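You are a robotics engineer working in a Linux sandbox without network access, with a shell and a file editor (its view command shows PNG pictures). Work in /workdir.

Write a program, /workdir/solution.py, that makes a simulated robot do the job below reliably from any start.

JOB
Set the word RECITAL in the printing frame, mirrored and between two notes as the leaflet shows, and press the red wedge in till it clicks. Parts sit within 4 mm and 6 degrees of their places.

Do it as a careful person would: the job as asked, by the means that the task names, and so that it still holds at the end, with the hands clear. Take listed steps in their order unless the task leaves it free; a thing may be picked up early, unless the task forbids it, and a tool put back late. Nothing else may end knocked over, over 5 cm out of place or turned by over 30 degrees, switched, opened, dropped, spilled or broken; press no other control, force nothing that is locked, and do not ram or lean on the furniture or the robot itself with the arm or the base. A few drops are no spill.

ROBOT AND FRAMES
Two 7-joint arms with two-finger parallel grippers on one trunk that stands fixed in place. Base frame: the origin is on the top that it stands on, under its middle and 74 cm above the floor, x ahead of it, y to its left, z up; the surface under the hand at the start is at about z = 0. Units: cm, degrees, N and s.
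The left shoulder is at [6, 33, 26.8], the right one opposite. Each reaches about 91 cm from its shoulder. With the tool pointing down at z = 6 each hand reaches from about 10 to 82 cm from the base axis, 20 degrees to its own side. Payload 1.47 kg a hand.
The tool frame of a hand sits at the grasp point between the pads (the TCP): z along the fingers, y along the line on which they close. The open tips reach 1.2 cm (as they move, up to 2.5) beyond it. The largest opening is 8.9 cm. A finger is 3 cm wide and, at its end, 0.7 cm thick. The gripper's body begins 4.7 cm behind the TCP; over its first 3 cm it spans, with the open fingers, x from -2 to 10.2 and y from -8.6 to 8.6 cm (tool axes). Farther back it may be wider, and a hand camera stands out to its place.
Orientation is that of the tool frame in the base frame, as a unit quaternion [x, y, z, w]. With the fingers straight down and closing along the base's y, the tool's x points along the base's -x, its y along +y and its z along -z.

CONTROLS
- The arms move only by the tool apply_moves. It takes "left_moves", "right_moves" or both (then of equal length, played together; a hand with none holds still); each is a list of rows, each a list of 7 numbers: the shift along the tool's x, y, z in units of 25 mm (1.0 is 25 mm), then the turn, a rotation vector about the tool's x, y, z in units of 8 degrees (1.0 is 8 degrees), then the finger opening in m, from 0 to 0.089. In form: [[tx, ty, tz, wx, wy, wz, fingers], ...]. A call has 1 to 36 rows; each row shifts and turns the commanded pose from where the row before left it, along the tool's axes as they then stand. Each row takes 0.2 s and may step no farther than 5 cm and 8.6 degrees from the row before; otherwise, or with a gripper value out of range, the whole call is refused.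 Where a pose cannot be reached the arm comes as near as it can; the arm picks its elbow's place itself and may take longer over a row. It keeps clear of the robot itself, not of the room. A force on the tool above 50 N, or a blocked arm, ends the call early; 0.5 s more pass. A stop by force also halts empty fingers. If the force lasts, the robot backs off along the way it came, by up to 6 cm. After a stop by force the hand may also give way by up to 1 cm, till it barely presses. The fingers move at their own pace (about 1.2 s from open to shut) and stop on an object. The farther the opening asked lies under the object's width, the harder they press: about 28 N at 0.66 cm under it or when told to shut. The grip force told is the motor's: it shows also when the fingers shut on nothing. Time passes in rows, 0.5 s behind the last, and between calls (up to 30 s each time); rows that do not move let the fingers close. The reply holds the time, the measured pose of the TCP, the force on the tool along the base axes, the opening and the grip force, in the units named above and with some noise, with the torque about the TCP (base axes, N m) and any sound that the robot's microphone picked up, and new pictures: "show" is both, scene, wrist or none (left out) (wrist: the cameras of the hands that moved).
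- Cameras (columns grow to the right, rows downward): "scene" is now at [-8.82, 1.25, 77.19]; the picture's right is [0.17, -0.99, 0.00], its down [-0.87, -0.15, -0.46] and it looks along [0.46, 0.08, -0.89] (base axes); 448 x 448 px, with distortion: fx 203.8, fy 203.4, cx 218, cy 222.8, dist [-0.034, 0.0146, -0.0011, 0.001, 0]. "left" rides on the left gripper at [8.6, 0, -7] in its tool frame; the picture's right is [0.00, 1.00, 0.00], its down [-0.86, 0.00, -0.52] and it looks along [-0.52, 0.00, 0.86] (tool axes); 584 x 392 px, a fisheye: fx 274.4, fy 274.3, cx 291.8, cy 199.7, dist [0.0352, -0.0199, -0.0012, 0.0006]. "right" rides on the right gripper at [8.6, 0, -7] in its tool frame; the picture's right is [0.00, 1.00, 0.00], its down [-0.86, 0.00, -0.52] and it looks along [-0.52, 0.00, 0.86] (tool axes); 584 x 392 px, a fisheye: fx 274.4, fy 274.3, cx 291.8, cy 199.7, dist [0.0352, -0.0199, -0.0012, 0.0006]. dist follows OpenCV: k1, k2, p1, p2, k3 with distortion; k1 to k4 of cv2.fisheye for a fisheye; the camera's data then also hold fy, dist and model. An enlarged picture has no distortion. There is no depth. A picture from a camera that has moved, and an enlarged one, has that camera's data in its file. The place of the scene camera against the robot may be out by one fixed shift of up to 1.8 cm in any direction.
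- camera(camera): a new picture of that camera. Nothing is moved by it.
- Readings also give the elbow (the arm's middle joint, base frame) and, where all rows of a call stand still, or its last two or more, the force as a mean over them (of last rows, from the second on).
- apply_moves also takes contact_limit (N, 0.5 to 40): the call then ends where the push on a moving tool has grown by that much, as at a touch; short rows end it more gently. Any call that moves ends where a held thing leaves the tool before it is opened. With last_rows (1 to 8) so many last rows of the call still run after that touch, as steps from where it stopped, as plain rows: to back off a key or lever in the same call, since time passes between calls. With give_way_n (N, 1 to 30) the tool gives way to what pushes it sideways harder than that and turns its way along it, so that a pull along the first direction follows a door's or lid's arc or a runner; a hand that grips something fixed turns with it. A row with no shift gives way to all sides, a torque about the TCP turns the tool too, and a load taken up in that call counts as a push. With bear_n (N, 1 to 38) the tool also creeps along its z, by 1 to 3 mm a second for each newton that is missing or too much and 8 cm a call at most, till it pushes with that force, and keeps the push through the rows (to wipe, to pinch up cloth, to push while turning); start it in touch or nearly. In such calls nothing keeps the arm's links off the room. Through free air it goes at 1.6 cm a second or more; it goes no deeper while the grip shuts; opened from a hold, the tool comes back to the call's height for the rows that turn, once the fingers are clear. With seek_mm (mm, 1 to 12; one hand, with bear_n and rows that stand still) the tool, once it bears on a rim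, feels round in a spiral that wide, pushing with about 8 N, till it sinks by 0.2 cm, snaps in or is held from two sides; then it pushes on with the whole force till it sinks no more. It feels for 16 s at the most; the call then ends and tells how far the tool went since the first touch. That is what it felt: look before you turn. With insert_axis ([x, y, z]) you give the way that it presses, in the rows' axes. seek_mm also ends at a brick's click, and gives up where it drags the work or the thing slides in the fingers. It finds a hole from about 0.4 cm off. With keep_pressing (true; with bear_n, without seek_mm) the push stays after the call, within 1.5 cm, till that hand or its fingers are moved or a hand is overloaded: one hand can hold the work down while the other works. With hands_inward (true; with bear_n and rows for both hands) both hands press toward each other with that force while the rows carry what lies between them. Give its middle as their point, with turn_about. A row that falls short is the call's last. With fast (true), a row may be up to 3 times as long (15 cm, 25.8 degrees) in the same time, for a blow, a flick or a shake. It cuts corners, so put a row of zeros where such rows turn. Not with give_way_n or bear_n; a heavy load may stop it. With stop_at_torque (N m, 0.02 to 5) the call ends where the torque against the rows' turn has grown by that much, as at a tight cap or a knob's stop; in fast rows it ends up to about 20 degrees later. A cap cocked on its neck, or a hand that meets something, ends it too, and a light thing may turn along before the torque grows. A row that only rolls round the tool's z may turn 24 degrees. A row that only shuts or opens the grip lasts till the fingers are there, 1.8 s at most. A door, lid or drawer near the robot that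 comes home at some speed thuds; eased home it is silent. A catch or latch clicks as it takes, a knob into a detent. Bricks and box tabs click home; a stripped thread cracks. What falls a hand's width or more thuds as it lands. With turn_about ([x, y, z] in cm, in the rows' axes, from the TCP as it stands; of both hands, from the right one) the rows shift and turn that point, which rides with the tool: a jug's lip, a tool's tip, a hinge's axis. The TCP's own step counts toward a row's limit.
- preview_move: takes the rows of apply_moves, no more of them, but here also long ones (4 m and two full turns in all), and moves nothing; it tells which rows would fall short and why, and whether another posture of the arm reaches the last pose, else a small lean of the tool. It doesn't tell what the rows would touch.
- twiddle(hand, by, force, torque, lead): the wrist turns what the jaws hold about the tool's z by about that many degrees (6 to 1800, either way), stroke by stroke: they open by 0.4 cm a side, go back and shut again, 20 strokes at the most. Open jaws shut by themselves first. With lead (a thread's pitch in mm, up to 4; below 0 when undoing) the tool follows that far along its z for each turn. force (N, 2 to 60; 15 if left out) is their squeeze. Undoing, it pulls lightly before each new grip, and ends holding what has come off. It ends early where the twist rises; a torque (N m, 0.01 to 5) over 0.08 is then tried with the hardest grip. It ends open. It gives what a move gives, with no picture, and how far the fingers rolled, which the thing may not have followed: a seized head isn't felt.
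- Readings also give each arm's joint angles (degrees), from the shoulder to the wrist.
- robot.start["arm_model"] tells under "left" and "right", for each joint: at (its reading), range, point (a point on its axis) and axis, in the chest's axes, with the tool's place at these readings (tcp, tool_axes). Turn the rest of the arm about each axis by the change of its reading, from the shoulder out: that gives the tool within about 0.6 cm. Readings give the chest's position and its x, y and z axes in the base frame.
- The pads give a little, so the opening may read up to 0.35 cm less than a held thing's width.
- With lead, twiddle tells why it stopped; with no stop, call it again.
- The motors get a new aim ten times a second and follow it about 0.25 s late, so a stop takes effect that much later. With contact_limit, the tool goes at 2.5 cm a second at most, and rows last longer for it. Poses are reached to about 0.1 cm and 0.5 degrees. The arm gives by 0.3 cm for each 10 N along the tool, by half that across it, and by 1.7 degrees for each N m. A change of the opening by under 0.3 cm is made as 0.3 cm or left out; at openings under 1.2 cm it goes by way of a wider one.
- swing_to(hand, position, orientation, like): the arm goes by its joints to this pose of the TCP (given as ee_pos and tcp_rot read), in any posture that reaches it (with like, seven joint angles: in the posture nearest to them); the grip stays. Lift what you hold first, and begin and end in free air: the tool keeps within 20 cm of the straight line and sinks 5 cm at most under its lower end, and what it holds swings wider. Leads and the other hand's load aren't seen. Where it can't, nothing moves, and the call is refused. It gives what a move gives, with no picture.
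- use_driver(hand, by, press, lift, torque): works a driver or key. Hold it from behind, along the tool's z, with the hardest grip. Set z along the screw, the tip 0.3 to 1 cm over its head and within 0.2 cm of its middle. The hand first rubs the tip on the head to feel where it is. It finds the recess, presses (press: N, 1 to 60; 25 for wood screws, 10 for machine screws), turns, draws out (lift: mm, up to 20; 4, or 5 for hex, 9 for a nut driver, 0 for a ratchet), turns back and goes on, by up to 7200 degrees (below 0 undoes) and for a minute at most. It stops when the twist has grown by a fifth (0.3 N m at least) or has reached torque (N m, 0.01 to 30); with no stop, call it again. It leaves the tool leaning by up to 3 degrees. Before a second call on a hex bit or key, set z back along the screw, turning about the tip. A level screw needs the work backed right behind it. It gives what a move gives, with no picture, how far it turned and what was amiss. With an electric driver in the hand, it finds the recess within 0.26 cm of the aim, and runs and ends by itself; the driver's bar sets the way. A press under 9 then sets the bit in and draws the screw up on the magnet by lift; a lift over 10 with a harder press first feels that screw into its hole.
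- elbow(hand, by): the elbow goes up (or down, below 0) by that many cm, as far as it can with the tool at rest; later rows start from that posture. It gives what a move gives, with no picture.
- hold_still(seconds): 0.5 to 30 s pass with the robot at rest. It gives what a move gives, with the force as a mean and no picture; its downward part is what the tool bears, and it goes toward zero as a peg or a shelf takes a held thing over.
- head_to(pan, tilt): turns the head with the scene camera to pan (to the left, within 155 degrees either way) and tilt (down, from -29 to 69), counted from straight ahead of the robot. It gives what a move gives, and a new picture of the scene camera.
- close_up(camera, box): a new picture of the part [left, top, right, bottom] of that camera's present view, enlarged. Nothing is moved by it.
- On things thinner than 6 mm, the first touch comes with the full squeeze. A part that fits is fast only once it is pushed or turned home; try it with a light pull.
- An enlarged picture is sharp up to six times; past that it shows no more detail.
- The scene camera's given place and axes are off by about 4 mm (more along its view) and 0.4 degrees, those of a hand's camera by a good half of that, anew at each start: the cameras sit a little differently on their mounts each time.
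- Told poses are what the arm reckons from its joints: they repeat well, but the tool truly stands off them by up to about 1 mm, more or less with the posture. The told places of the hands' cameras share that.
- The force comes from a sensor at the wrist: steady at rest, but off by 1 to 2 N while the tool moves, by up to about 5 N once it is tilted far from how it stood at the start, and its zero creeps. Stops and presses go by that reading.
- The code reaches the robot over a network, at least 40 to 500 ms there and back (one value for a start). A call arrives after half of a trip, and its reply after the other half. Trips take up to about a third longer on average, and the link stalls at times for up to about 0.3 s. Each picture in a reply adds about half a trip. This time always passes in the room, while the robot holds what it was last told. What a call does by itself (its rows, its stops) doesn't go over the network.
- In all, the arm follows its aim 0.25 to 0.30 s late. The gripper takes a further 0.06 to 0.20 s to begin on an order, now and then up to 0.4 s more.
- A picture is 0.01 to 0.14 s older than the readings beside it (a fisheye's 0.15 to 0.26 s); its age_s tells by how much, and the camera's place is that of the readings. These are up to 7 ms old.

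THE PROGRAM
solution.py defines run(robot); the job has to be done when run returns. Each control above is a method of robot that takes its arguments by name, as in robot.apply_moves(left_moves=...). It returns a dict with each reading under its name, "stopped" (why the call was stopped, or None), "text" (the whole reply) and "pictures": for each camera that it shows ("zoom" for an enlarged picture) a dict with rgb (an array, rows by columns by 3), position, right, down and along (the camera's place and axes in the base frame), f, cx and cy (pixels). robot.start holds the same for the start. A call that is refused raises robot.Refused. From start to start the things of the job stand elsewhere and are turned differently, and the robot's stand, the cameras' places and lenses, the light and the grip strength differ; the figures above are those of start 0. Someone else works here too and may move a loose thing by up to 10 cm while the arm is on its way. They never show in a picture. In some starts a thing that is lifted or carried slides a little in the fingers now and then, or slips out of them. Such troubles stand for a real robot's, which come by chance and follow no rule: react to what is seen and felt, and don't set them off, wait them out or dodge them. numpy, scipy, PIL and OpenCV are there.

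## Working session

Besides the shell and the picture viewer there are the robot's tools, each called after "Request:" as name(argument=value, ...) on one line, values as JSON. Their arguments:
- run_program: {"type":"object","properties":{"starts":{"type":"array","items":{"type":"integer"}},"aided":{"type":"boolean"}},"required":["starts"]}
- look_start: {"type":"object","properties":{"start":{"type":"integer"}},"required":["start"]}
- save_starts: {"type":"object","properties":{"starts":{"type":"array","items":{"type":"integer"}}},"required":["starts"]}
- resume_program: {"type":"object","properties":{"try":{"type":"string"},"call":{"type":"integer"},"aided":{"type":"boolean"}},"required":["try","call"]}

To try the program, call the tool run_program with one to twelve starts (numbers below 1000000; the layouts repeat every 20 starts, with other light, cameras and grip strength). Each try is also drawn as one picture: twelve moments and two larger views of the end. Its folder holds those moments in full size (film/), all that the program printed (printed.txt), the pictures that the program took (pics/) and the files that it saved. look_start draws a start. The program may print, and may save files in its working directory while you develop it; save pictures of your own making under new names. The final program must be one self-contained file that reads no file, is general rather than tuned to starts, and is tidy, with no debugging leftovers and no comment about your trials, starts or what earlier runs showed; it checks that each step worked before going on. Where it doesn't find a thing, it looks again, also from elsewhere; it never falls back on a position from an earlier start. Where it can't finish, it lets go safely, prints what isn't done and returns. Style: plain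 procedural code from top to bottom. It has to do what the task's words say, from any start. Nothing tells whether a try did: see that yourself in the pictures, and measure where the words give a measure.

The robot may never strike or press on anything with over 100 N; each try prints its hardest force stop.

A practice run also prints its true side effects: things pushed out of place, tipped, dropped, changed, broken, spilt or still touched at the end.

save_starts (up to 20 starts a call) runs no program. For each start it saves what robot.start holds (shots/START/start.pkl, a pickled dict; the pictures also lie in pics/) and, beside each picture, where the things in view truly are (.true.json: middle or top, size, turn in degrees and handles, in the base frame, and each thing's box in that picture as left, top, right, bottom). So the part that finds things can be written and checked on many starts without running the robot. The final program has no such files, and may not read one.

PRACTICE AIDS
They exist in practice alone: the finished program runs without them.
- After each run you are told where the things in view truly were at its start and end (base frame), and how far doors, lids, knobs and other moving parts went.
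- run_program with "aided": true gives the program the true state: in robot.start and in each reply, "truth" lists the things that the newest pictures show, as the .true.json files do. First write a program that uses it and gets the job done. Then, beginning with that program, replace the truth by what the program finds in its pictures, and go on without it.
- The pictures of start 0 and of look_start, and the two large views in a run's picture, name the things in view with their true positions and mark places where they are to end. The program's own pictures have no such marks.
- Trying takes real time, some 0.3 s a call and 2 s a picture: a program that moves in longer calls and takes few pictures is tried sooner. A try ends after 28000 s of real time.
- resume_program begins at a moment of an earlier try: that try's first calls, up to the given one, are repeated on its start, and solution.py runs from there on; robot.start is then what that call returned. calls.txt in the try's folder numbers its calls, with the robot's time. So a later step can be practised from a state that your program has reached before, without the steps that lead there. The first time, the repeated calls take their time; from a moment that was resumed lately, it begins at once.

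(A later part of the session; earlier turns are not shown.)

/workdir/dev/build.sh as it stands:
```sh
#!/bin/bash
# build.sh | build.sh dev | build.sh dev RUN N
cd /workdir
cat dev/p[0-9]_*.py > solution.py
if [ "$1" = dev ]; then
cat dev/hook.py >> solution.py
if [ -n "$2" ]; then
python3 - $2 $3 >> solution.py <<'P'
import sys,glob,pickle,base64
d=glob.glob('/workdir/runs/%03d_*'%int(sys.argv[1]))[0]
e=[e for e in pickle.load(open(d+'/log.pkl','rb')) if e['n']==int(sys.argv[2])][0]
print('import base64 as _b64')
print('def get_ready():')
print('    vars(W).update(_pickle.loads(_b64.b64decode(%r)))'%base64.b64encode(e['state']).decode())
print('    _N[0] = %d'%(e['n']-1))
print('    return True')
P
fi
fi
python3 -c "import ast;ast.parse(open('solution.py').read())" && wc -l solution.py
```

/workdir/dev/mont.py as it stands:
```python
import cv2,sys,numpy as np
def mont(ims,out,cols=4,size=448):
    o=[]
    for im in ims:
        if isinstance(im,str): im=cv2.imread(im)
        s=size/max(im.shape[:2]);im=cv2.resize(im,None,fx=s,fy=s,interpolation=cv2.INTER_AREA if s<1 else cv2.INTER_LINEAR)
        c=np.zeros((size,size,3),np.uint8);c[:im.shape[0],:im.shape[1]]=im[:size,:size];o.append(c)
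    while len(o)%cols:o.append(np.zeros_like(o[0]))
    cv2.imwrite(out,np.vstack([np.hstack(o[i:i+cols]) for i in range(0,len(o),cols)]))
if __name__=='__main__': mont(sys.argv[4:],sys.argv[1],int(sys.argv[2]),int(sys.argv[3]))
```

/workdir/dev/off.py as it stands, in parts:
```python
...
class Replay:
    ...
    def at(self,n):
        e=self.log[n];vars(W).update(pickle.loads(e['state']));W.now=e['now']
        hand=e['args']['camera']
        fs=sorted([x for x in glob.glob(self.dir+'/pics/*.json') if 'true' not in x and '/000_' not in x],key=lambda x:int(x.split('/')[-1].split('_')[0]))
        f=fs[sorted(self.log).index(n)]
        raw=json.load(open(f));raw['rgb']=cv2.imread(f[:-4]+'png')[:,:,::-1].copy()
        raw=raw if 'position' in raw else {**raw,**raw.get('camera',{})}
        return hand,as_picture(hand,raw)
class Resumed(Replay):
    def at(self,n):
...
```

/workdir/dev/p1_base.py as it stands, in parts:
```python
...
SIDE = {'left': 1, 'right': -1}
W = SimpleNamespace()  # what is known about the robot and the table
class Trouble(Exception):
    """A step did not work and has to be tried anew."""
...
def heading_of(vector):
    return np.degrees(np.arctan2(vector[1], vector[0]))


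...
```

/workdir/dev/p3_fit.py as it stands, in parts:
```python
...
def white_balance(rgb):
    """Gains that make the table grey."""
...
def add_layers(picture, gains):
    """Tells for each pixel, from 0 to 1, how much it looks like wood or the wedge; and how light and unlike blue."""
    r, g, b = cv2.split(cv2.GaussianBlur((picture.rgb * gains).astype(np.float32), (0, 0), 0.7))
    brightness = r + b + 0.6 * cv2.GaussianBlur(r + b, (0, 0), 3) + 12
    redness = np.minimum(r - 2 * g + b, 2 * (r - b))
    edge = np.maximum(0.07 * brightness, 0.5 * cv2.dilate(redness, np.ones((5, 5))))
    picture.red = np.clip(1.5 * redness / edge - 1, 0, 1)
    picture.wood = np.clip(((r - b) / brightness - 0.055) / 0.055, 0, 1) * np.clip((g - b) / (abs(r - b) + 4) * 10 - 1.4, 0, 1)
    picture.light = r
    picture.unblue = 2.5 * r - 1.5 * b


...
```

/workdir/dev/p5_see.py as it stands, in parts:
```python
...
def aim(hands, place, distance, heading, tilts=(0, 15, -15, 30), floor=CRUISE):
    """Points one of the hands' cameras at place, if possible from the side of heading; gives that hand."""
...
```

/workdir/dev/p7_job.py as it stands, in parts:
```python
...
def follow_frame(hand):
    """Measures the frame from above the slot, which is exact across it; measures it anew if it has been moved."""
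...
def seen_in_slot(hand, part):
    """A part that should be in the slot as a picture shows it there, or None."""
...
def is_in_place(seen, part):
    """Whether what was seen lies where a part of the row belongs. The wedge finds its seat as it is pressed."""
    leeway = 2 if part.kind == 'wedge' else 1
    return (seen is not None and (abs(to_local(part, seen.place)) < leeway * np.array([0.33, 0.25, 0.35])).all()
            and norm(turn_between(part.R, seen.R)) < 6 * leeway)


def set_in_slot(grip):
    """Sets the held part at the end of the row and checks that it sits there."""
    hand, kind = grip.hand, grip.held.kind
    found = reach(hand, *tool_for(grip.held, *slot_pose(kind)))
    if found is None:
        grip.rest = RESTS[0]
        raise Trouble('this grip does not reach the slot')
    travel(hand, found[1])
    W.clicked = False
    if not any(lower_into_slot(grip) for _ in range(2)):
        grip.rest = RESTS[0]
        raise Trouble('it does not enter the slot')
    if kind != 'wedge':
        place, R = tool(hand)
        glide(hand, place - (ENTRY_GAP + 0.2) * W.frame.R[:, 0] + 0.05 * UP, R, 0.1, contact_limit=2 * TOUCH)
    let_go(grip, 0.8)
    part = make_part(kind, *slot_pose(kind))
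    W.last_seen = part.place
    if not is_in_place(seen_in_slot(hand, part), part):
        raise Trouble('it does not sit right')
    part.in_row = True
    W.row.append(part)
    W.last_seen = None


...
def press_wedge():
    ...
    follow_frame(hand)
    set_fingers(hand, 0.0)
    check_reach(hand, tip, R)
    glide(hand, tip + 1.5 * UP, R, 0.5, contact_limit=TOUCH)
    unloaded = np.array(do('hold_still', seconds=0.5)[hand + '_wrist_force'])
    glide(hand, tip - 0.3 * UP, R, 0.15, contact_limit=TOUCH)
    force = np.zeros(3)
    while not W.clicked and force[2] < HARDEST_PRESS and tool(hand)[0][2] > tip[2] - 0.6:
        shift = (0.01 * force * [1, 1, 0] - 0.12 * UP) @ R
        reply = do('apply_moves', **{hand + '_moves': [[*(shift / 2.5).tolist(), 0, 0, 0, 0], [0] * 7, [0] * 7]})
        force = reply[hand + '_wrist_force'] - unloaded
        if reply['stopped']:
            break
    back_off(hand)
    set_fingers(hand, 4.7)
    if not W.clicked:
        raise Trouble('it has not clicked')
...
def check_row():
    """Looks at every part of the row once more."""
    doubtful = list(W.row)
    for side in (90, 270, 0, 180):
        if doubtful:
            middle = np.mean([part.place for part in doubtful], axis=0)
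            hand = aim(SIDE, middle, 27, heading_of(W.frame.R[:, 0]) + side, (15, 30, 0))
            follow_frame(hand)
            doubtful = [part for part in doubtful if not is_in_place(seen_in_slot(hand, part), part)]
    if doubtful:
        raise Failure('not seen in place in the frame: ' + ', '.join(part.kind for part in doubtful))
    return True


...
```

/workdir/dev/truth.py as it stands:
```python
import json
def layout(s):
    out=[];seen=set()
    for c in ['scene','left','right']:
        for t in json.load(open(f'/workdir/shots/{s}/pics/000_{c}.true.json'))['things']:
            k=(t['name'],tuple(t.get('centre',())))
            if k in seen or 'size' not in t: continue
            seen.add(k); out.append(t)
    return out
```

```bash
cd /workdir; cut -c1-200 runs/012_start0/printed.txt | head -36
```

```text
[332 589] examine r [ 26.8  -23.92   1.8 ] d26 -> wedge [ 27.22 -23.73   1.4 ] yaw -178.2 rest 1 lean 0.0 misfit 0.000 lead 0.00 TRUE [26.9, -23.8, 1.4] yaw -179.0 tilt 90
[336 599] examine r [ 27.22 -23.73   1.4 ] d12 -> wedge [ 26.9  -23.75   1.4 ] yaw 1.9 rest 1 lean 0.0 misfit 0.000 lead 0.07 TRUE [26.9, -23.8, 1.4] yaw -179.0 tilt 90
[339 604] examine r [ 26.9  -23.75   1.4 ] d12 -> wedge [ 26.81 -23.86   1.4 ] yaw 1.9 rest 1 lean 0.0 misfit 0.000 lead 0.08 TRUE [26.9, -23.8, 1.4] yaw -179.0 tilt 90
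[342 609] examine r [ 26.81 -23.86   1.4 ] d12 -> wedge [ 26.94 -23.91   1.4 ] yaw 1.7 rest 1 lean 0.0 misfit 0.001 lead 0.12 TRUE [26.9, -23.8, 1.4] yaw -179.0 tilt 90
[342 609] plan wedge ('right', 'rest0', 'cost 6.2 tilt -25', array([ 21., -14.,  -4., 152.,   6.,  67.,  12.]))
[345 614] examine r [ 26.94 -23.91   1.4 ] d10 -> wedge [ 26.82 -23.83   1.4 ] yaw 1.8 rest 1 lean 0.0 misfit 0.000 lead 0.12 TRUE [26.9, -23.8, 1.4] yaw -179.0 tilt 90
[345 614] plan wedge ('right', 'rest0', 'cost 5.4 tilt -25', array([ 21., -14.,  -4., 152.,   6.,  67.,  12.]))
[357 638]   stopped apply_moves in row 10 (right hand):  was asked; the [33.15, -20.92, 3.3] [-0.4, 1.0, -1.2]
[359 644] plan wedge ('left', 'set', 'cost 8.5 tilt 0', array([51., 29., 15., 99., -9., 54.,  9.]))
[367 659] examine l [ 32.   -18.92   2.3 ] d9 -> wedge [ 31.95 -18.76   2.3 ] yaw 119.3 rest 0 lean 0.0 misfit 0.001 lead 0.21 TRUE [32.0, -18.8, 2.3] yaw -60.0 tilt 0
[367 659] plan wedge ('left', 'set', 'cost 7.3 tilt 0', array([ 49.,  29.,  17.,  99., -10.,  54.,   9.]))
[375 674] frame (array([22.41,  5.1 ]), '-110.73')  TRUE [22.4, 5.3, 0.8] yaw -110.0 tilt 0
[376 674] held True [-0.02  0.02  3.17] [-0.   -0.11 -0.  ] planned [ 0.   -0.    3.18] width 3.20 wedge [19.64 -3.59  8.05] yaw -110.0 rest 0 lean 0.4 misfit -1.000 lead 0.00 TRUE [19.6, -3.7, 8.1] y
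[380 679]   stopped apply_moves in row 9 (left hand):  was asked; the c [19.62, -3.64, 5.66] [-0.1, 0.7, -0.3]
[380 682] lowered True [ 0.02 -0.03  0.06] z 5.66 [-0.1, 0.7, -0.3]
[383 685] in slot (array([ 0.19, -0.04,  0.16]), array([ 0.37, -1.64, -0.04])) wedge [19.55 -3.77  2.59] yaw -110.8 rest 0 lean 1.7 misfit 0.008 lead 0.00 TRUE [19.6, -3.8, 2.5] yaw -110.0 tilt 0
[386 689] frame (array([22.4 ,  5.13]), '-110.67')  TRUE [22.4, 5.3, 0.8] yaw -110.0 tilt 0
[387 689]   press [19.59, -3.64, 11.18] [-0.2, 1.1, -0.1]
[389 692]   press [19.68, -3.69, 8.08] [-0.2, 0.7, -0.5]
[391 696]   stopped apply_moves in row 12 (left hand):  was asked; the  [19.64, -3.65, 6.69] [-0.2, 1.2, -0.3]
[391 696]   press [19.64, -3.65, 6.69] [-0.2, 1.2, -0.3]
[392 700]   press [19.64, -3.68, 6.68] [-0.4, 1.6, 2.2]
[393 701]   press [19.64, -3.67, 6.68] [-0.7, 1.4, 4.1]
[394 702]   press [19.65, -3.69, 6.67] [-0.1, 3.3, 8.9]
[395 704]   press [19.66, -3.73, 6.67] [-0.2, 4.6, 11.5]
[396 706]   press [19.69, -3.72, 6.66] [-1.9, 3.9, 13.7]
[397 707]   press [19.69, -3.74, 6.66] [-0.9, 5.0, 16.2]
[398 709]   press [19.7, -3.74, 6.65] [-1.2, 5.0, 18.2]
[399 710]   press [19.71, -3.75, 6.65] [-1.4, 5.6, 20.4]
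[400 712]   press [19.62, -3.68, 6.55] [-2.5, 7.6, 23.3]
[400 712]   text: heard: snap
[401 714]   press [19.55, -3.42, 10.22] [-0.4, 0.7, -0.3]
[405 721] frame (array([22.45,  5.37]), '-110.60')  TRUE [22.4, 5.3, 0.8] yaw -110.0 tilt 0
[406 721] in slot (array([ 0.01, -0.05, -0.01]), array([ 0.81, -0.93, -0.16])) note [26.19 14.07  1.92] yaw -110.8 rest 0 lean 1.2 misfit 0.002 lead 0.00 TRUE [26.2, 14.1, 1.9] yaw -110.0 tilt 0
[407 721] in slot (array([-0.02,  0.  , -0.01]), array([0.43, 0.32, 0.08])) L [25.6  12.34  1.92] yaw -110.5 rest 0 lean 0.5 misfit 0.003 lead 0.00 TRUE [25.6, 12.3, 1.9] yaw -110.0 tilt 0
[408 721] in slot (array([-0.03,  0.06,  0.12]), array([1.27, 1.55, 0.04])) A [24.81 10.08  2.05] yaw -110.5 rest 0 lean 2.0 misfit 0.018 lead 0.00 TRUE [24.7, 10.1, 1.9] yaw -110.0 tilt 0
```

View /workdir/runs/012_start0/film.png

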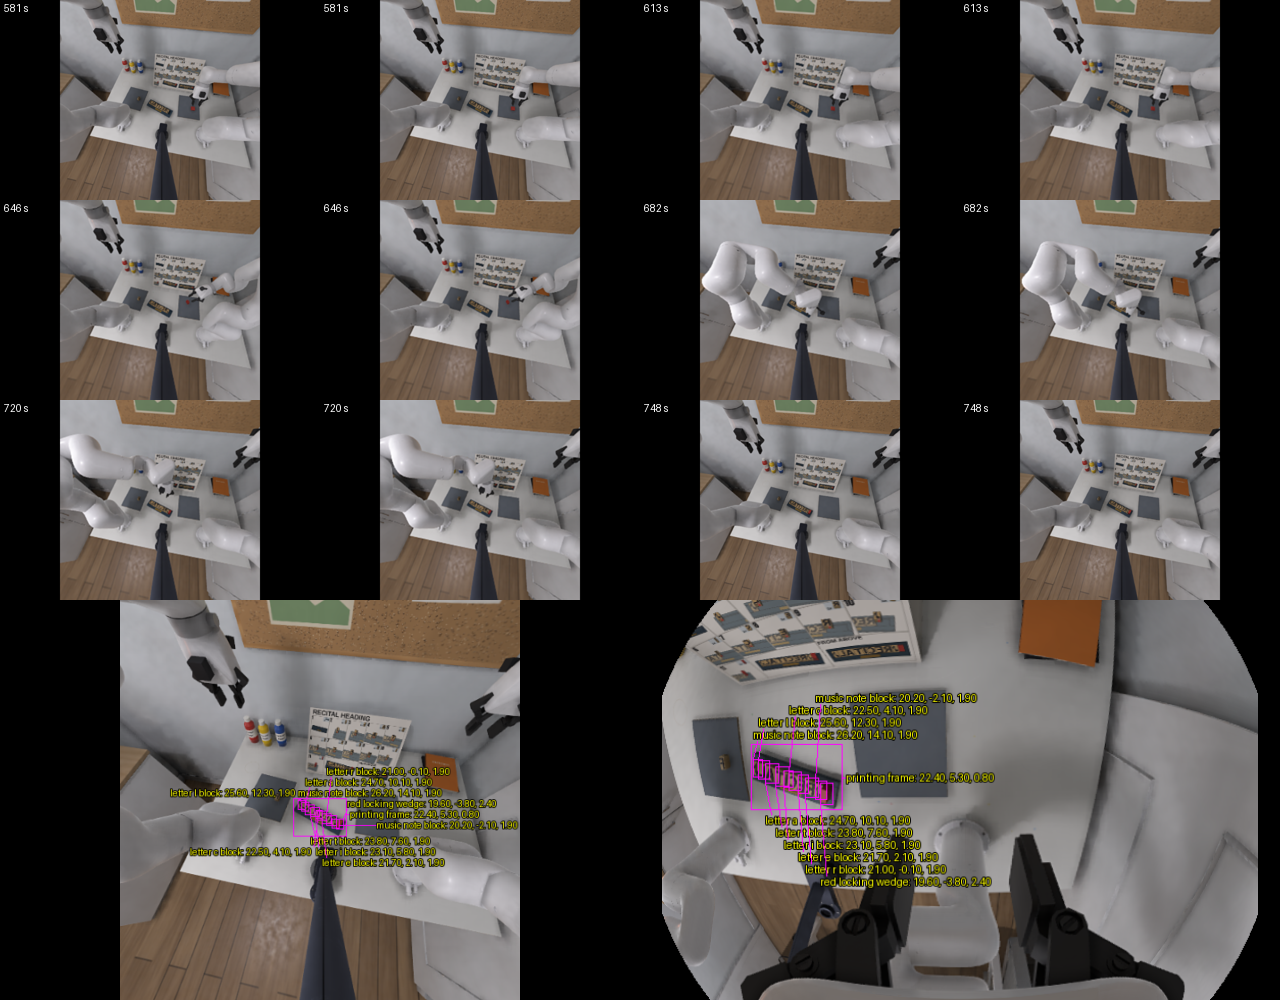

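```bash
cd /workdir; sed -i 's/0.01 \* force \* \[1, 1, 0\]/0.015 * force * [1, 1, 0]/' dev/p7_job.py; cat > /tmp/w1.py <<'E'
exec(open('/workdir/dev/off.py').read())
r=Resumed(12)
ims=[]
for n in (408,409,410,411,415):
    h,p=r.at(n)
    ims.append(np.vstack([cv2.resize(p.rgb[:,:,::-1],(280,280)),cv2.resize(np.dstack([p.wood*0,p.wood*200,p.red*255]).astype(np.uint8),(280,280))]))
cv2.imwrite('/workdir/v/w1.png',np.hstack(ims))
E
python3 /tmp/w1.py; dev/build.sh dev
```

```text
1601 solution.py
```

View /workdir/v/w1.png

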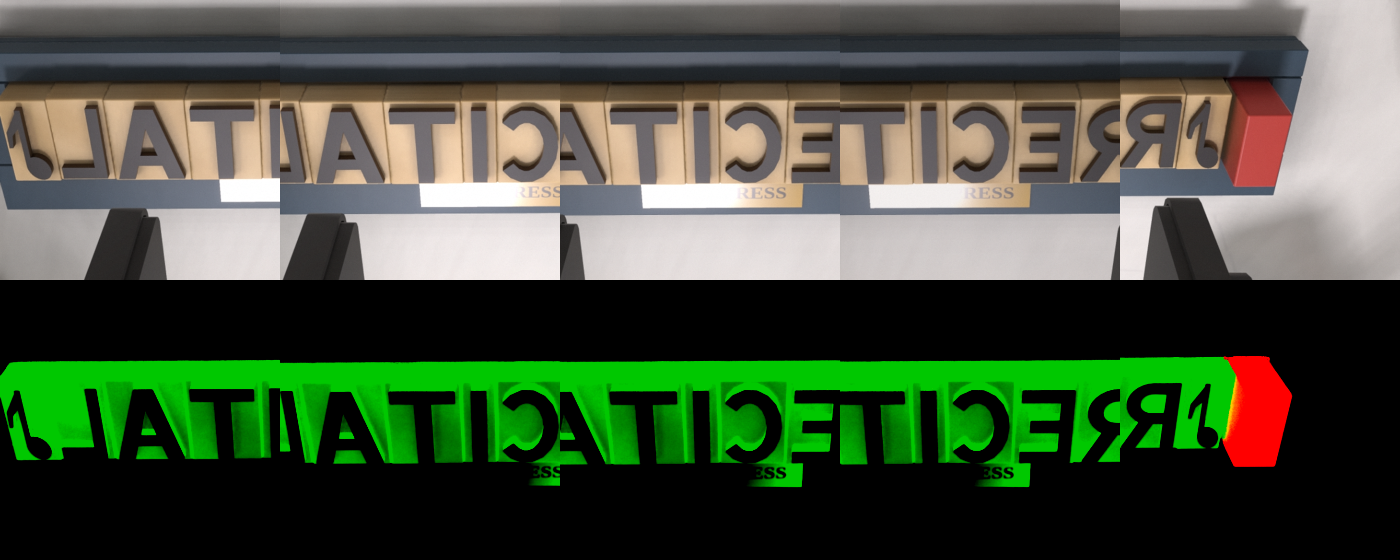

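```bash
cd /workdir; cat > /tmp/w1.py <<'E'
exec(open('/workdir/dev/off.py').read())
r=Resumed(12)
h,p=r.at(409)
im=cv2.resize(p.rgb,(280,280))*W.cameras[h].gains
for x,y in ((122,150),(160,150),(200,160),(235,140),(100,250),(200,10),(135,140)): print(im[y-2:y+3,x-2:x+3].mean((0,1)).round())
for s in range(20):
    st=pickle.load(open('/workdir/shots/%d/start.pkl'%s,'rb'))
    o=[]
    for c in ('left','right'):
        rgb=st['pictures'][c]['rgb'];x=cv2.GaussianBlur((rgb*white_balance(rgb)).astype(np.float32),(0,0),1.5)
        m=(x.min(2)>140)&(abs(x[...,0]-x[...,2])<40)
        o.append(np.percentile((x[...,0]-x[...,2])[m],[5,50,90,98]).round() if m.sum()>100 else None)
    print(s,o)
E
python3 /tmp/w1.py
```

```text
[234. 207. 172.]
[211. 189. 162.]
[115. 113. 118.]
[233. 206. 171.]
[222. 222. 222.]
[105. 105. 103.]
[155. 143. 134.]
0 [array([-6.,  1.,  7.,  8.]), array([-2., -0.,  6.,  6.])]
1 [array([-8., -0.,  6.,  7.]), array([-0.,  1.,  8.,  9.])]
2 [array([-8.,  2.,  9., 11.]), array([-8.,  1.,  7.,  9.])]
3 [array([-7.,  0.,  6.,  7.]), array([-2.,  0.,  1.,  5.])]
4 [array([-6.,  3., 12., 13.]), array([-9.,  2.,  9., 11.])]
5 [array([-8., -1.,  5.,  5.]), array([-2.,  1.,  2.,  8.])]
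6 [array([-5.,  0.,  6.,  7.]), array([-7.,  2.,  8.,  8.])]
7 [array([-12.,  -0.,   4.,   8.]), array([-5.,  4., 11., 13.])]
8 [array([-6.,  3.,  6., 10.]), array([-8.,  1.,  7.,  8.])]
9 [array([-8.,  1.,  6.,  8.]), array([-7.,  1.,  8.,  9.])]
10 [array([-10.,  -1.,   5.,   6.]), array([-2.,  2.,  8.,  8.])]
11 [array([-11.,   1.,   6.,   8.]), array([-4.,  3.,  9., 10.])]
12 [array([-8.,  0.,  6.,  7.]), array([-8., -0.,  6.,  8.])]
13 [array([-9., -0.,  6.,  7.]), array([-7.,  2.,  8., 10.])]
14 [array([-11.,  -1.,   5.,   6.]), array([-2.,  4., 10., 11.])]
15 [array([-11.,   0.,   6.,   8.]), array([-2.,  0.,  5.,  5.])]
16 [array([-10.,   2.,   7.,   9.]), array([-10.,   1.,   6.,   8.])]
17 [array([-7.,  1.,  6.,  9.]), array([-9., -0.,  7.,  9.])]
18 [array([-12.,   1.,   7.,  10.]), array([-9.,  2.,  9., 10.])]
19 [array([-6.,  3.,  5.,  7.]), array([-6.,  2.,  6.,  7.])]
```

```bash
cd /workdir; python3 - <<'E'
p='dev/p3_fit.py';s=open(p).read()
s=s.replace("brightness = r + b + 0.6 * cv2.GaussianBlur(r + b, (0, 0), 3) + 12","brightness = np.minimum(r + b + 0.6 * cv2.GaussianBlur(r + b, (0, 0), 3) + 12, 420)")
open(p,'w').write(s)
p='dev/p7_job.py';s=open(p).read()
s=s.replace('''def set_in_slot(grip):''','''def misplaced(parts, hand=None):
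    """Those of some parts that are not seen in their places: by a hand from where it is, or else from other sides."""
    for side in (90, 270, 0):
        if parts and not hand:
            middle = np.mean([part.place for part in parts], axis=0)
            hand = aim(SIDE, middle, 27, heading_of(W.frame.R[:, 0]) + side, (15, 30, 0))
            follow_frame(hand)
        parts, hand = [part for part in parts if not is_in_place(seen_in_slot(hand, part), part)], None
    return parts


def set_in_slot(grip):''')
s=s.replace("    if not is_in_place(seen_in_slot(hand, part), part):\n        raise Trouble('it does not sit right')","    if misplaced([part], hand):\n        raise Trouble('it does not sit right')")
a=s.index("    doubtful = list(W.row)");b=s.index("    if doubtful:\n        raise Failure")
s=s[:a]+"    doubtful = misplaced(W.row)\n"+s[b:]
open(p,'w').write(s)
E
dev/build.sh dev
```

```text
1606 solution.py
```

Request:
run_program(starts=[1,2,3,6], aided=true)

```text
start 1: the program ran to its end; ended at 716 s after 508 calls; force stops 0; side effects: none; picture: runs/013_start1/film.png
truly, at the start (base frame, cm): printing frame middle [16.5, -8.5, 0.8], turned -82.0 degrees; music note block middle [26.5, 25.0, 1.8], turned -15.0 degrees; letter l block middle [22.0, -33.4, 1.8], turned 176.0 degrees; letter a block middle [35.1, 23.6, 1.6], turned 113.0 degrees; letter t block middle [3.0, 21.2, 1.2], turned -172.0 degrees; letter i block middle [30.7, 5.1, 1.2], turned 83.0 degrees; letter c block middle [30.7, -32.5, 1.8], turned 109.0 degrees; letter e block middle [29.2, -44.0, 1.8], turned -173.0 degrees; letter r block middle [19.5, 23.4, 1.8], turned -74.0 degrees; music note block middle [30.7, -26.9, 1.8], turned -109.0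 degrees; red locking wedge middle [15.8, -25.4, 1.4], turned 79.0 degrees; type setting leaflet middle [52.6, -21.8, 13.3], turned -87.0 degrees; blue paint bottle middle [58.0, 18.1, 7.8], turned -68.0 degrees; letter f block middle [23.7, 11.5, 1.8], turned -89.0 degrees; orange jotter middle [51.5, -66.5, 1.8], turned -95.0 degrees; second type board middle [23.9, -34.9, 0.3], turned -94.0 degrees
truly, at the end (base frame, cm): printing frame middle [16.5, -8.5, 0.8], turned -82.0 degrees; music note block middle [15.7, 1.0, 1.9], turned -82.0 degrees; letter l block middle [16.0, -0.9, 1.9], turned -82.0 degrees; letter a block middle [16.3, -3.2, 1.9], turned -82.0 degrees; letter t block middle [16.6, -5.9, 1.9], turned -82.0 degrees; letter i block middle [16.9, -7.8, 1.9], turned 98.0 degrees; letter c block middle [17.2, -9.5, 1.9], turned -82.0 degrees; letter e block middle [17.4, -11.7, 1.9], turned -82.0 degrees; letter r block middle [17.7, -14.0, 1.9], turned -82.0 degrees; music note block middle [18.0, -16.1, 1.9], turned -82.0 degrees; red locking wedge middle [18.3, -17.9, 2.4], turned 98.0 degrees; type setting leaflet middle [52.6, -21.8, 13.3], turned -87.0 degrees
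7.3]
[483 693]   press [18.14, -17.91, 6.57] [-1.5, 4.0, 28.9]
[483 693]   text: heard: snap
[484 694]   press [18.02, -17.3, 9.53] [0.2, 0.4, -0.1]
[488 701] frame (array([16.41, -8.65]), '-82.69')  TRUE [16.5, -8.5, 0.8] yaw -82.0 tilt 0
[489 701] in slot (array([ 0.04, -0.02, -0.03]), array([ 0.79, -1.14, -0.06])) note [15.69  0.81  1.85] yaw -82.8 rest 0 lean 1.4 misfit 0.003 lead 0.00 TRUE [15.7, 1.0, 1.9] yaw -82.0 tilt 0
[490 701] in slot (array([-0.  ,  0.02, -0.01]), array([0.53, 0.49, 0.1 ])) L [15.96 -0.98  1.87] yaw -82.6 rest 0 lean 0.7 misfit 0.002 lead 0.00 TRUE [16.0, -0.9, 1.9] yaw -82.0 tilt 0
[491 701] in slot (array([0.05, 0.12, 0.12]), array([0.38, 0.37, 0.11])) A [16.36 -3.4   2.  ] yaw -82.6 rest 0 lean 0.5 misfit 0.006 lead 0.00 TRUE [16.3, -3.2, 1.9] yaw -82.0 tilt 0
[492 701] in slot (array([ 0.04, -0.01,  0.01]), array([0.24, 0.03, 0.13])) T [16.58 -6.08  1.89] yaw -82.6 rest 0 lean 0.2 misfit 0.001 lead 0.00 TRUE [16.6, -5.9, 1.9] yaw -82.0 tilt 0
[493 701] in slot (array([ 0.06,  0.02, -0.01]), array([ 0.27, -0.23,  0.03])) I [16.85 -7.98  1.87] yaw -82.7 rest 0 lean 0.4 misfit 0.000 lead 0.00 TRUE [16.9, -7.8, 1.9] yaw 98.0 tilt 0
[494 701] in slot (array([0.01, 0.05, 0.02]), array([0.57, 2.6 , 0.09])) C [17.1  -9.67  1.9 ] yaw -82.6 rest 0 lean 2.7 misfit 0.002 lead 0.00 TRUE [17.2, -9.5, 1.9] yaw -82.0 tilt 0
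[495 701] in slot (array([ 0.02, -0.01, -0.01]), array([ 0.5 ,  0.45, -0.03])) E [ 17.32 -11.92   1.87] yaw -82.7 rest 0 lean 0.7 misfit 0.001 lead 0.00 TRUE [17.4, -11.7, 1.9] yaw -82.0 tilt 0
[496 701] in slot (array([0.05, 0.  , 0.03]), array([0.15, 0.44, 0.1 ])) R [ 17.64 -14.23   1.91] yaw -82.6 rest 0 lean 0.5 misfit 0.002 lead 0.00 TRUE [17.7, -14.0, 1.9] yaw -82.0 tilt 0
[497 701] in slot (array([ 0.07,  0.02, -0.  ]), array([0.1 , 0.78, 0.61])) note [ 17.92 -16.28   1.88] yaw -82.1 rest 0 lean 0.8 misfit 0.001 lead 0.00 TRUE [18.0, -16.1, 1.9] yaw -82.0 tilt 0
[498 701] in slot (array([ 0.56, -0.18, -0.08]), array([ -7.54, -11.17,  -0.32])) wedge [ 17.99 -18.43   2.35] yaw -82.3 rest 0 lean 13.5 misfit 0.029 lead 0.00 TRUE [18.3, -17.9, 2.4] yaw 98.0 tilt 0
[504 711] frame (array([16.52, -8.48]), '-82.16')  TRUE [16.5, -8.5, 0.8] yaw -82.0 tilt 0
[505 711] in slot (array([ 0.03, -0.06, -0.04]), array([-0.49, -2.57, -2.16])) wedge [ 18.25 -17.86   2.39] yaw -84.3 rest 0 lean 2.6 misfit 0.009 lead 0.00 TRUE [18.3, -17.9, 2.4] yaw 98.0 tilt 0
Done: the row is set and the wedge has clicked.
[508 716] real time 634

start 2: the program ran to its end; ended at 561 s after 374 calls; force stops 0; side effects: none; picture: runs/013_start2/film.png
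truly, at the start (base frame, cm): printing frame middle [30.8, -2.7, 0.8], turned 179.0 degrees; music note block middle [39.0, 12.2, 1.8], turned -67.0 degrees; letter l block middle [22.5, -34.1, 1.8], turned 38.0 degrees; letter a block middle [40.3, 24.8, 1.8], turned 109.0 degrees; letter t block middle [16.2, 20.5, 1.2], turned 173.0 degrees; letter i block middle [34.5, 22.3, 1.8], turned -17.0 degrees; letter c block middle [42.3, -33.8, 1.8], turned 86.0 degrees; letter e block middle [39.8, -38.1, 1.8], turned -68.0 degrees; letter r block middle [27.1, 27.2, 1.8], turned 103.0 degrees; music note block middle [36.8, -21.8, 1.8], turned 95.0 degrees; red locking wedge middle [31.9, -22.5, 1.4], turned 55.0 degrees; type setting leaflet middle [60.2, -8.2, 13.3], turned -102.0 degrees; letter f block middle [33.5, 16.5, 1.8], turned -90.0 degrees; second type board middle [33.5, -30.5, 0.3], turned -90.0 degrees; first type board middle [33.5, 20.5, 0.3], turned -90.0 degrees; blue paint bottle middle [68.0, 23.1, 7.8], turned -68.0 degrees
truly, at the end (base frame, cm): printing frame middle [30.8, -2.7, 0.8], turned 179.0 degrees; music note block middle [40.3, -3.4, 1.9], turned 179.0 degrees; letter l block middle [38.4, -3.3, 1.9], turned 179.0 degrees; letter a block middle [36.0, -3.3, 1.9], turned 179.0 degrees; letter t block middle [33.3, -3.2, 1.9], turned 179.0 degrees; letter i block middle [31.4, -3.3, 1.9], turned 179.0 degrees; letter c block middle [29.7, -3.2, 1.9], turned 179.0 degrees; letter e block middle [27.4, -3.2, 1.9], turned 179.0 degrees; letter r block middle [25.1, -3.2, 1.9], turned 179.0 degrees; music note block middle [23.0, -3.1, 1.9], turned 179.0 degrees; red locking wedge middle [21.2, -3.1, 2.4], turned -1.0 degrees
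14.6]
[351 540]   press [21.32, -3.17, 6.57] [-1.5, 4.3, 16.9]
[351 540]   text: heard: snap
[352 541]   press [21.23, -3.06, 10.47] [-0.5, -0.2, 0.3]
[356 548] frame (array([30.71, -2.71]), '179.35')  TRUE [30.8, -2.7, 0.8] yaw 179.0 tilt 0
[357 548] in slot (array([ 0.06, -0.01, -0.06]), array([ 0.63, -0.54, -0.15])) note [40.22 -3.3   1.82] yaw 179.2 rest 0 lean 0.8 misfit 0.001 lead 0.00 TRUE [40.3, -3.4, 1.9] yaw 179.0 tilt 0
[358 548] in slot (array([ 0.06, -0.  , -0.04]), array([ 0.65, -0.28, -0.06])) L [38.37 -3.29  1.84] yaw 179.3 rest 0 lean 0.7 misfit 0.001 lead 0.00 TRUE [38.4, -3.3, 1.9] yaw 179.0 tilt 0
[359 548] in slot (array([ 0.07, -0.01,  0.01]), array([ 0.76,  0.73, -0.23])) A [35.96 -3.25  1.89] yaw 179.1 rest 0 lean 1.1 misfit 0.000 lead 0.00 TRUE [36.0, -3.3, 1.9] yaw 179.0 tilt 0
[360 548] in slot (array([ 0.07, -0.03, -0.01]), array([ 0.53,  0.73, -0.4 ])) T [33.26 -3.2   1.87] yaw 178.9 rest 0 lean 0.9 misfit 0.002 lead 0.00 TRUE [33.3, -3.2, 1.9] yaw 179.0 tilt 0
[361 548] in slot (array([ 0.07,  0.  , -0.02]), array([ 0.62,  1.09, -0.3 ])) I [31.35 -3.22  1.86] yaw 179.1 rest 0 lean 1.3 misfit 0.001 lead 0.00 TRUE [31.4, -3.3, 1.9] yaw 179.0 tilt 0
[362 548] in slot (array([0.03, 0.03, 0.05]), array([0.77, 3.8 , 0.04])) C [29.63 -3.22  1.93] yaw 179.4 rest 0 lean 3.9 misfit 0.003 lead 0.00 TRUE [29.7, -3.2, 1.9] yaw 179.0 tilt 0
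[363 548] in slot (array([ 0.06, -0.03,  0.01]), array([ 0.51,  0.88, -0.36])) E [27.37 -3.14  1.89] yaw 179.0 rest 0 lean 1.0 misfit 0.001 lead 0.00 TRUE [27.4, -3.2, 1.9] yaw 179.0 tilt 0
[364 548] in slot (array([0.08, 0.02, 0.03]), array([ 0.53,  0.61, -0.38])) R [25.04 -3.16  1.91] yaw 179.0 rest 0 lean 0.8 misfit 0.001 lead 0.00 TRUE [25.1, -3.2, 1.9] yaw 179.0 tilt 0
[365 548] in slot (array([ 0.11, -0.02,  0.06]), array([0.85, 0.99, 0.01])) note [22.97 -3.09  1.94] yaw 179.4 rest 0 lean 1.3 misfit 0.003 lead 0.00 TRUE [23.0, -3.1, 1.9] yaw 179.0 tilt 0
[366 548] in slot (array([ 0.58, -0.18, -0.02]), array([ -6.19, -11.1 ,   0.32])) wedge [20.85 -2.91  2.41] yaw -179.7 rest 0 lean 12.7 misfit 0.037 lead 0.00 TRUE [21.2, -3.1, 2.4] yaw -1.0 tilt 0
[371 558] frame (array([30.77, -2.8 ]), '179.27')  TRUE [30.8, -2.7, 0.8] yaw 179.0 tilt 0
[372 558] in slot (array([ 0.2 , -0.06, -0.05]), array([-0.63, -2.21, -1.55])) wedge [21.22 -3.12  2.38] yaw 177.7 rest 0 lean 2.3 misfit 0.006 lead 0.00 TRUE [21.2, -3.1, 2.4] yaw -1.0 tilt 0
Done: the row is set and the wedge has clicked.
[374 561] real time 495

start 3: the program ran to its end; ended at 1101 s after 758 calls; force stops 0; side effects: none; picture: runs/013_start3/film.png
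truly, at the start (base frame, cm): printing frame middle [25.1, -4.1, 0.8], turned 24.0 degrees; music note block middle [32.0, 31.5, 0.9], turned 78.0 degrees; letter l block middle [33.3, -21.1, 1.5], turned -49.0 degrees; letter a block middle [25.7, 16.1, 1.8], turned 65.0 degrees; letter t block middle [16.3, 19.6, 1.2], turned -175.0 degrees; letter i block middle [38.3, 30.0, 1.5], turned 132.0 degrees; letter c block middle [22.8, -25.8, 1.8], turned -80.0 degrees; letter e block middle [21.5, -41.0, 1.1], turned 11.0 degrees; letter r block middle [40.8, 10.2, 1.8], turned 101.0 degrees; music note block middle [39.3, -36.5, 1.8], turned 165.0 degrees; red locking wedge middle [29.3, -34.5, 1.4], turned 166.0 degrees; second type board middle [34.1, -31.7, 0.3], turned -83.0 degrees; type setting leaflet middle [63.1, -6.9, 13.3], turned -88.0 degrees; letter f block middle [34.2, 15.6, 1.8], turned -95.0 degrees; first type board middle [34.6, 19.6, 0.3], turned -95.0 degrees; blue paint bottle middle [68.0, 23.1, 7.8], turned -68.0 degrees
truly, at the end (base frame, cm): printing frame middle [25.1, -4.1, 0.8], turned 25.0 degrees; music note block middle [32.0, 31.5, 0.9], turned 78.0 degrees; letter l block middle [17.9, -6.8, 1.9], turned 24.0 degrees; letter a block middle [20.1, -5.9, 1.9], turned 24.0 degrees; letter t block middle [22.6, -4.8, 1.9], turned 24.0 degrees; letter i block middle [24.3, -4.0, 1.9], turned 24.0 degrees; letter c block middle [25.9, -3.2, 1.9], turned 24.0 degrees; letter e block middle [21.5, -41.0, 1.1], turned 11.0 degrees; letter r block middle [40.8, 10.2, 1.8], turned 101.0 degrees; music note block middle [16.2, -7.6, 1.9], turned 25.0 degrees; red locking wedge middle [29.3, -34.5, 1.4], turned 160.0 degrees
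truly, parts that move: closet door slides from 0 (shut) to 880 (open) mm: 880 at the start, 880 to 880 on the way, 880 at the end
oved [   9.04  -42.68 -144.42  161.93 -161.5   -38.86   18.  ]
[717 1032] REFUSED swing_to it found no way there; nothing moved [   9.04  -42.68 -144.42  161.93 -161.5   -38.86   18.  ]
[720 1035] REFUSED swing_to it found no way there; nothing moved [   9.04  -42.68 -144.42  161.93 -161.5   -38.86   18.  ]
setting the E: the arm found no way; trying again
[726 1042] examine r [ 21.4  -41.06   1.8 ] d26 -> E [ 21.51 -40.93   1.1 ] yaw -169.3 rest 1 lean 0.0 misfit 0.003 lead 0.12 TRUE [21.5, -41.0, 1.1] yaw 11.0 tilt 90
[729 1046] examine r [ 21.66 -40.9    1.1 ] d12 -> E [ 21.45 -40.94   1.1 ] yaw -169.3 rest 1 lean 0.0 misfit 0.002 lead 0.18 TRUE [21.5, -41.0, 1.1] yaw 11.0 tilt 90
[732 1051] examine r [ 21.6  -40.92   1.1 ] d12 -> E [ 21.42 -41.02   1.1 ] yaw -169.0 rest 1 lean 0.0 misfit 0.004 lead 0.11 TRUE [21.5, -41.0, 1.1] yaw 11.0 tilt 90
[735 1056] examine r [ 21.56 -40.99   1.1 ] d12 -> E [ 21.46 -41.05   1.1 ] yaw -169.2 rest 1 lean 0.0 misfit 0.001 lead 0.12 TRUE [21.5, -41.0, 1.1] yaw 11.0 tilt 90
[738 1061] examine r [ 21.61 -41.02   1.1 ] d12 -> E [ 21.57 -40.98   1.1 ] yaw -169.3 rest 1 lean 0.0 misfit 0.005 lead 0.12 TRUE [21.5, -41.0, 1.1] yaw 11.0 tilt 90
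[738 1061] plan E ('right', 'rest0', 'cost 40.5 tilt 55', array([  87.,  -22.,  142.,  174., -129.,  -56.,  -21.]))
setting the E: the arm found no way; trying again
[743 1073] examine r [ 21.4  -41.06   1.8 ] d26 -> E [ 21.47 -40.94   1.1 ] yaw -169.2 rest 1 lean 0.0 misfit 0.002 lead 0.13 TRUE [21.5, -41.0, 1.1] yaw 11.0 tilt 90
[746 1077] examine r [ 21.62 -40.91   1.1 ] d12 -> E [ 21.49 -40.9    1.1 ] yaw -169.5 rest 1 lean 0.0 misfit 0.002 lead 0.19 TRUE [21.5, -41.0, 1.1] yaw 11.0 tilt 90
[749 1082] examine r [ 21.63 -40.87   1.1 ] d12 -> E [ 21.4  -40.97   1.1 ] yaw -169.1 rest 1 lean 0.0 misfit 0.004 lead 0.12 TRUE [21.5, -41.0, 1.1] yaw 11.0 tilt 90
[752 1087] examine r [ 21.54 -40.94   1.1 ] d12 -> E [ 21.5  -41.08   1.1 ] yaw -169.1 rest 1 lean 0.0 misfit 0.001 lead 0.12 TRUE [21.5, -41.0, 1.1] yaw 11.0 tilt 90
[755 1092] examine r [ 21.64 -41.05   1.1 ] d12 -> E [ 21.57 -41.     1.1 ] yaw -169.2 rest 1 lean 0.0 misfit 0.004 lead 0.11 TRUE [21.5, -41.0, 1.1] yaw 11.0 tilt 90
[755 1092] plan E ('right', 'rest0', 'cost 40.5 tilt 65', array([  90.,  -43.,  141.,  170., -122.,  -70.,  -39.]))
setting the E: the arm found no way; trying again
Not done: setting the E did not succeed. Still to set: ['E', 'R', 'note', 'wedge']. The wedge has clicked: False.
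[758 1101] real time 919

start 6: the program ran to its end; ended at 745 s after 462 calls; force stops 0; side effects: none; picture: runs/013_start6/film.png
truly, at the start (base frame, cm): printing frame middle [23.9, -5.1, 0.8], turned 95.0 degrees; music note block middle [30.1, 29.5, 1.8], turned 173.0 degrees; letter l block middle [39.9, -26.8, 1.8], turned -59.0 degrees; letter a block middle [38.0, 16.1, 1.8], turned -68.0 degrees; letter t block middle [17.2, 26.7, 1.8], turned -153.0 degrees; letter i block middle [35.5, 21.3, 1.8], turned -162.0 degrees; letter c block middle [21.1, -33.4, 1.8], turned -23.0 degrees; letter e block middle [34.5, -31.5, 1.8], turned -10.0 degrees; letter r block middle [24.6, 19.8, 1.8], turned 165.0 degrees; music note block middle [40.8, -19.3, 0.9], turned 33.0 degrees; red locking wedge middle [28.2, -22.7, 1.3], turned 97.0 degrees; second type board middle [31.0, -32.4, 0.3], turned -83.0 degrees; type setting leaflet middle [59.1, -16.6, 13.3], turned -92.0 degrees; letter f block middle [30.4, 19.1, 1.8], turned -74.0 degrees; first type board middle [29.3, 22.9, 0.3], turned -74.0 degrees; blue paint bottle middle [63.0, 23.1, 7.8], turned -68.0 degrees
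truly, at the end (base frame, cm): printing frame middle [23.9, -5.2, 0.8], turned 95.0 degrees; music note block middle [24.2, -14.7, 1.9], turned 95.0 degrees; letter l block middle [24.0, -12.8, 1.9], turned 95.0 degrees; letter a block middle [23.9, -10.4, 1.9], turned 95.0 degrees; letter t block middle [44.9, -9.8, 1.2], turned -145.0 degrees; letter i block middle [35.5, 21.3, 1.8], turned -162.0 degrees; letter c block middle [21.1, -33.4, 1.8], turned -23.0 degrees; letter e block middle [34.5, -31.5, 1.8], turned -10.0 degrees; letter r block middle [24.6, 19.8, 1.8], turned 165.0 degrees; music note block middle [40.8, -19.3, 0.9], turned 33.0 degrees; red locking wedge middle [28.2, -22.7, 1.3], turned 97.0 degrees
0 misfit 0.007 lead 0.63 TRUE [17.2, 26.7, 1.8] yaw -153.0 tilt 0
[388 613] plan T ('left', 'set', 'cost 52.0 tilt 0', array([-115.,   32.,  158.,  165.,  164.,  -46.,  -96.]))
[393 622] REFUSED swing_to it found no way there; nothing moved [-114.65   31.78  157.54  164.81  163.8   -46.14  -96.  ]
[394 622] REFUSED swing_to it found no way there; nothing moved [ -94.55   37.34  136.64  155.46  162.04  -58.85 -122.61]
[397 626] REFUSED swing_to it found no way there; nothing moved [-114.65   31.78  157.54  164.81  163.8   -46.14  -96.  ]
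setting the T: the arm found no way; trying again
[406 640] examine l [17.   26.77  1.8 ] d26 -> T [17.28 26.71  1.15] yaw -153.5 rest 0 lean 0.0 misfit 0.006 lead 0.66 TRUE [17.2, 26.7, 1.8] yaw -153.0 tilt 0
[406 640] plan T ('left', 'set', 'cost 55.7 tilt 0', array([-115.,   32.,  158.,  165.,  164.,  -46.,   84.]))
[411 650] REFUSED swing_to it found no way there; nothing moved [-114.57   31.79  157.53  164.81  163.79  -46.15   84.  ]
[414 654] REFUSED swing_to it found no way there; nothing moved [-114.57   31.79  157.53  164.81  163.79  -46.15   84.  ]
[417 657] REFUSED swing_to it found no way there; nothing moved [-114.57   31.79  157.53  164.81  163.79  -46.15   84.  ]
setting the T: the arm found no way; trying again
[424 668] examine l [17.   26.77  1.8 ] d26 -> T [17.28 26.75  1.15] yaw -153.3 rest 0 lean 0.0 misfit 0.006 lead 0.64 TRUE [17.2, 26.7, 1.8] yaw -153.0 tilt 0
[424 668] plan T ('right', 'rest0', 'cost 10.1 tilt -18', array([65., 46., 14., 70.,  4., 77., 48.]))
[433 686] examine r [17.28 26.75  1.  ] d10 -> T [17.16 26.58  1.75] yaw -153.2 rest 0 lean 0.0 misfit 0.002 lead 1.16 TRUE [17.2, 26.7, 1.8] yaw -153.0 tilt 0
[433 686] plan T ('right', 'rest0', 'cost 7.0 tilt -18', array([65., 46., 14., 71.,  3., 77., 48.]))
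[445 710]   stopped apply_moves in row 9 (right hand):  was asked; the  [36.67, -10.63, 3.1] [0.1, -1.0, 0.6]
[447 716] plan T ('left', 'set', 'cost 8.8 tilt 0', array([ 45.,  20.,  12., 112.,  -6.,  49.,  90.]))
[453 725] examine l [ 36.   -11.03   1.  ] d10 -> T [ 36.03 -11.     1.15] yaw -150.2 rest 0 lean 0.0 misfit 0.001 lead 1.47 TRUE [36.1, -11.0, 1.2] yaw -150.0 tilt 0
[453 725] plan T ('left', 'set', 'cost 7.7 tilt 0', array([ 44.,  20.,  13., 112.,  -6.,  49.,  90.]))
setting the T: the fingers did not close on it; trying again
Not done: setting the T did not succeed. Still to set: ['T', 'I', 'C', 'E', 'R', 'note', 'wedge']. The wedge has clicked: False.
[462 744] real time 542
```

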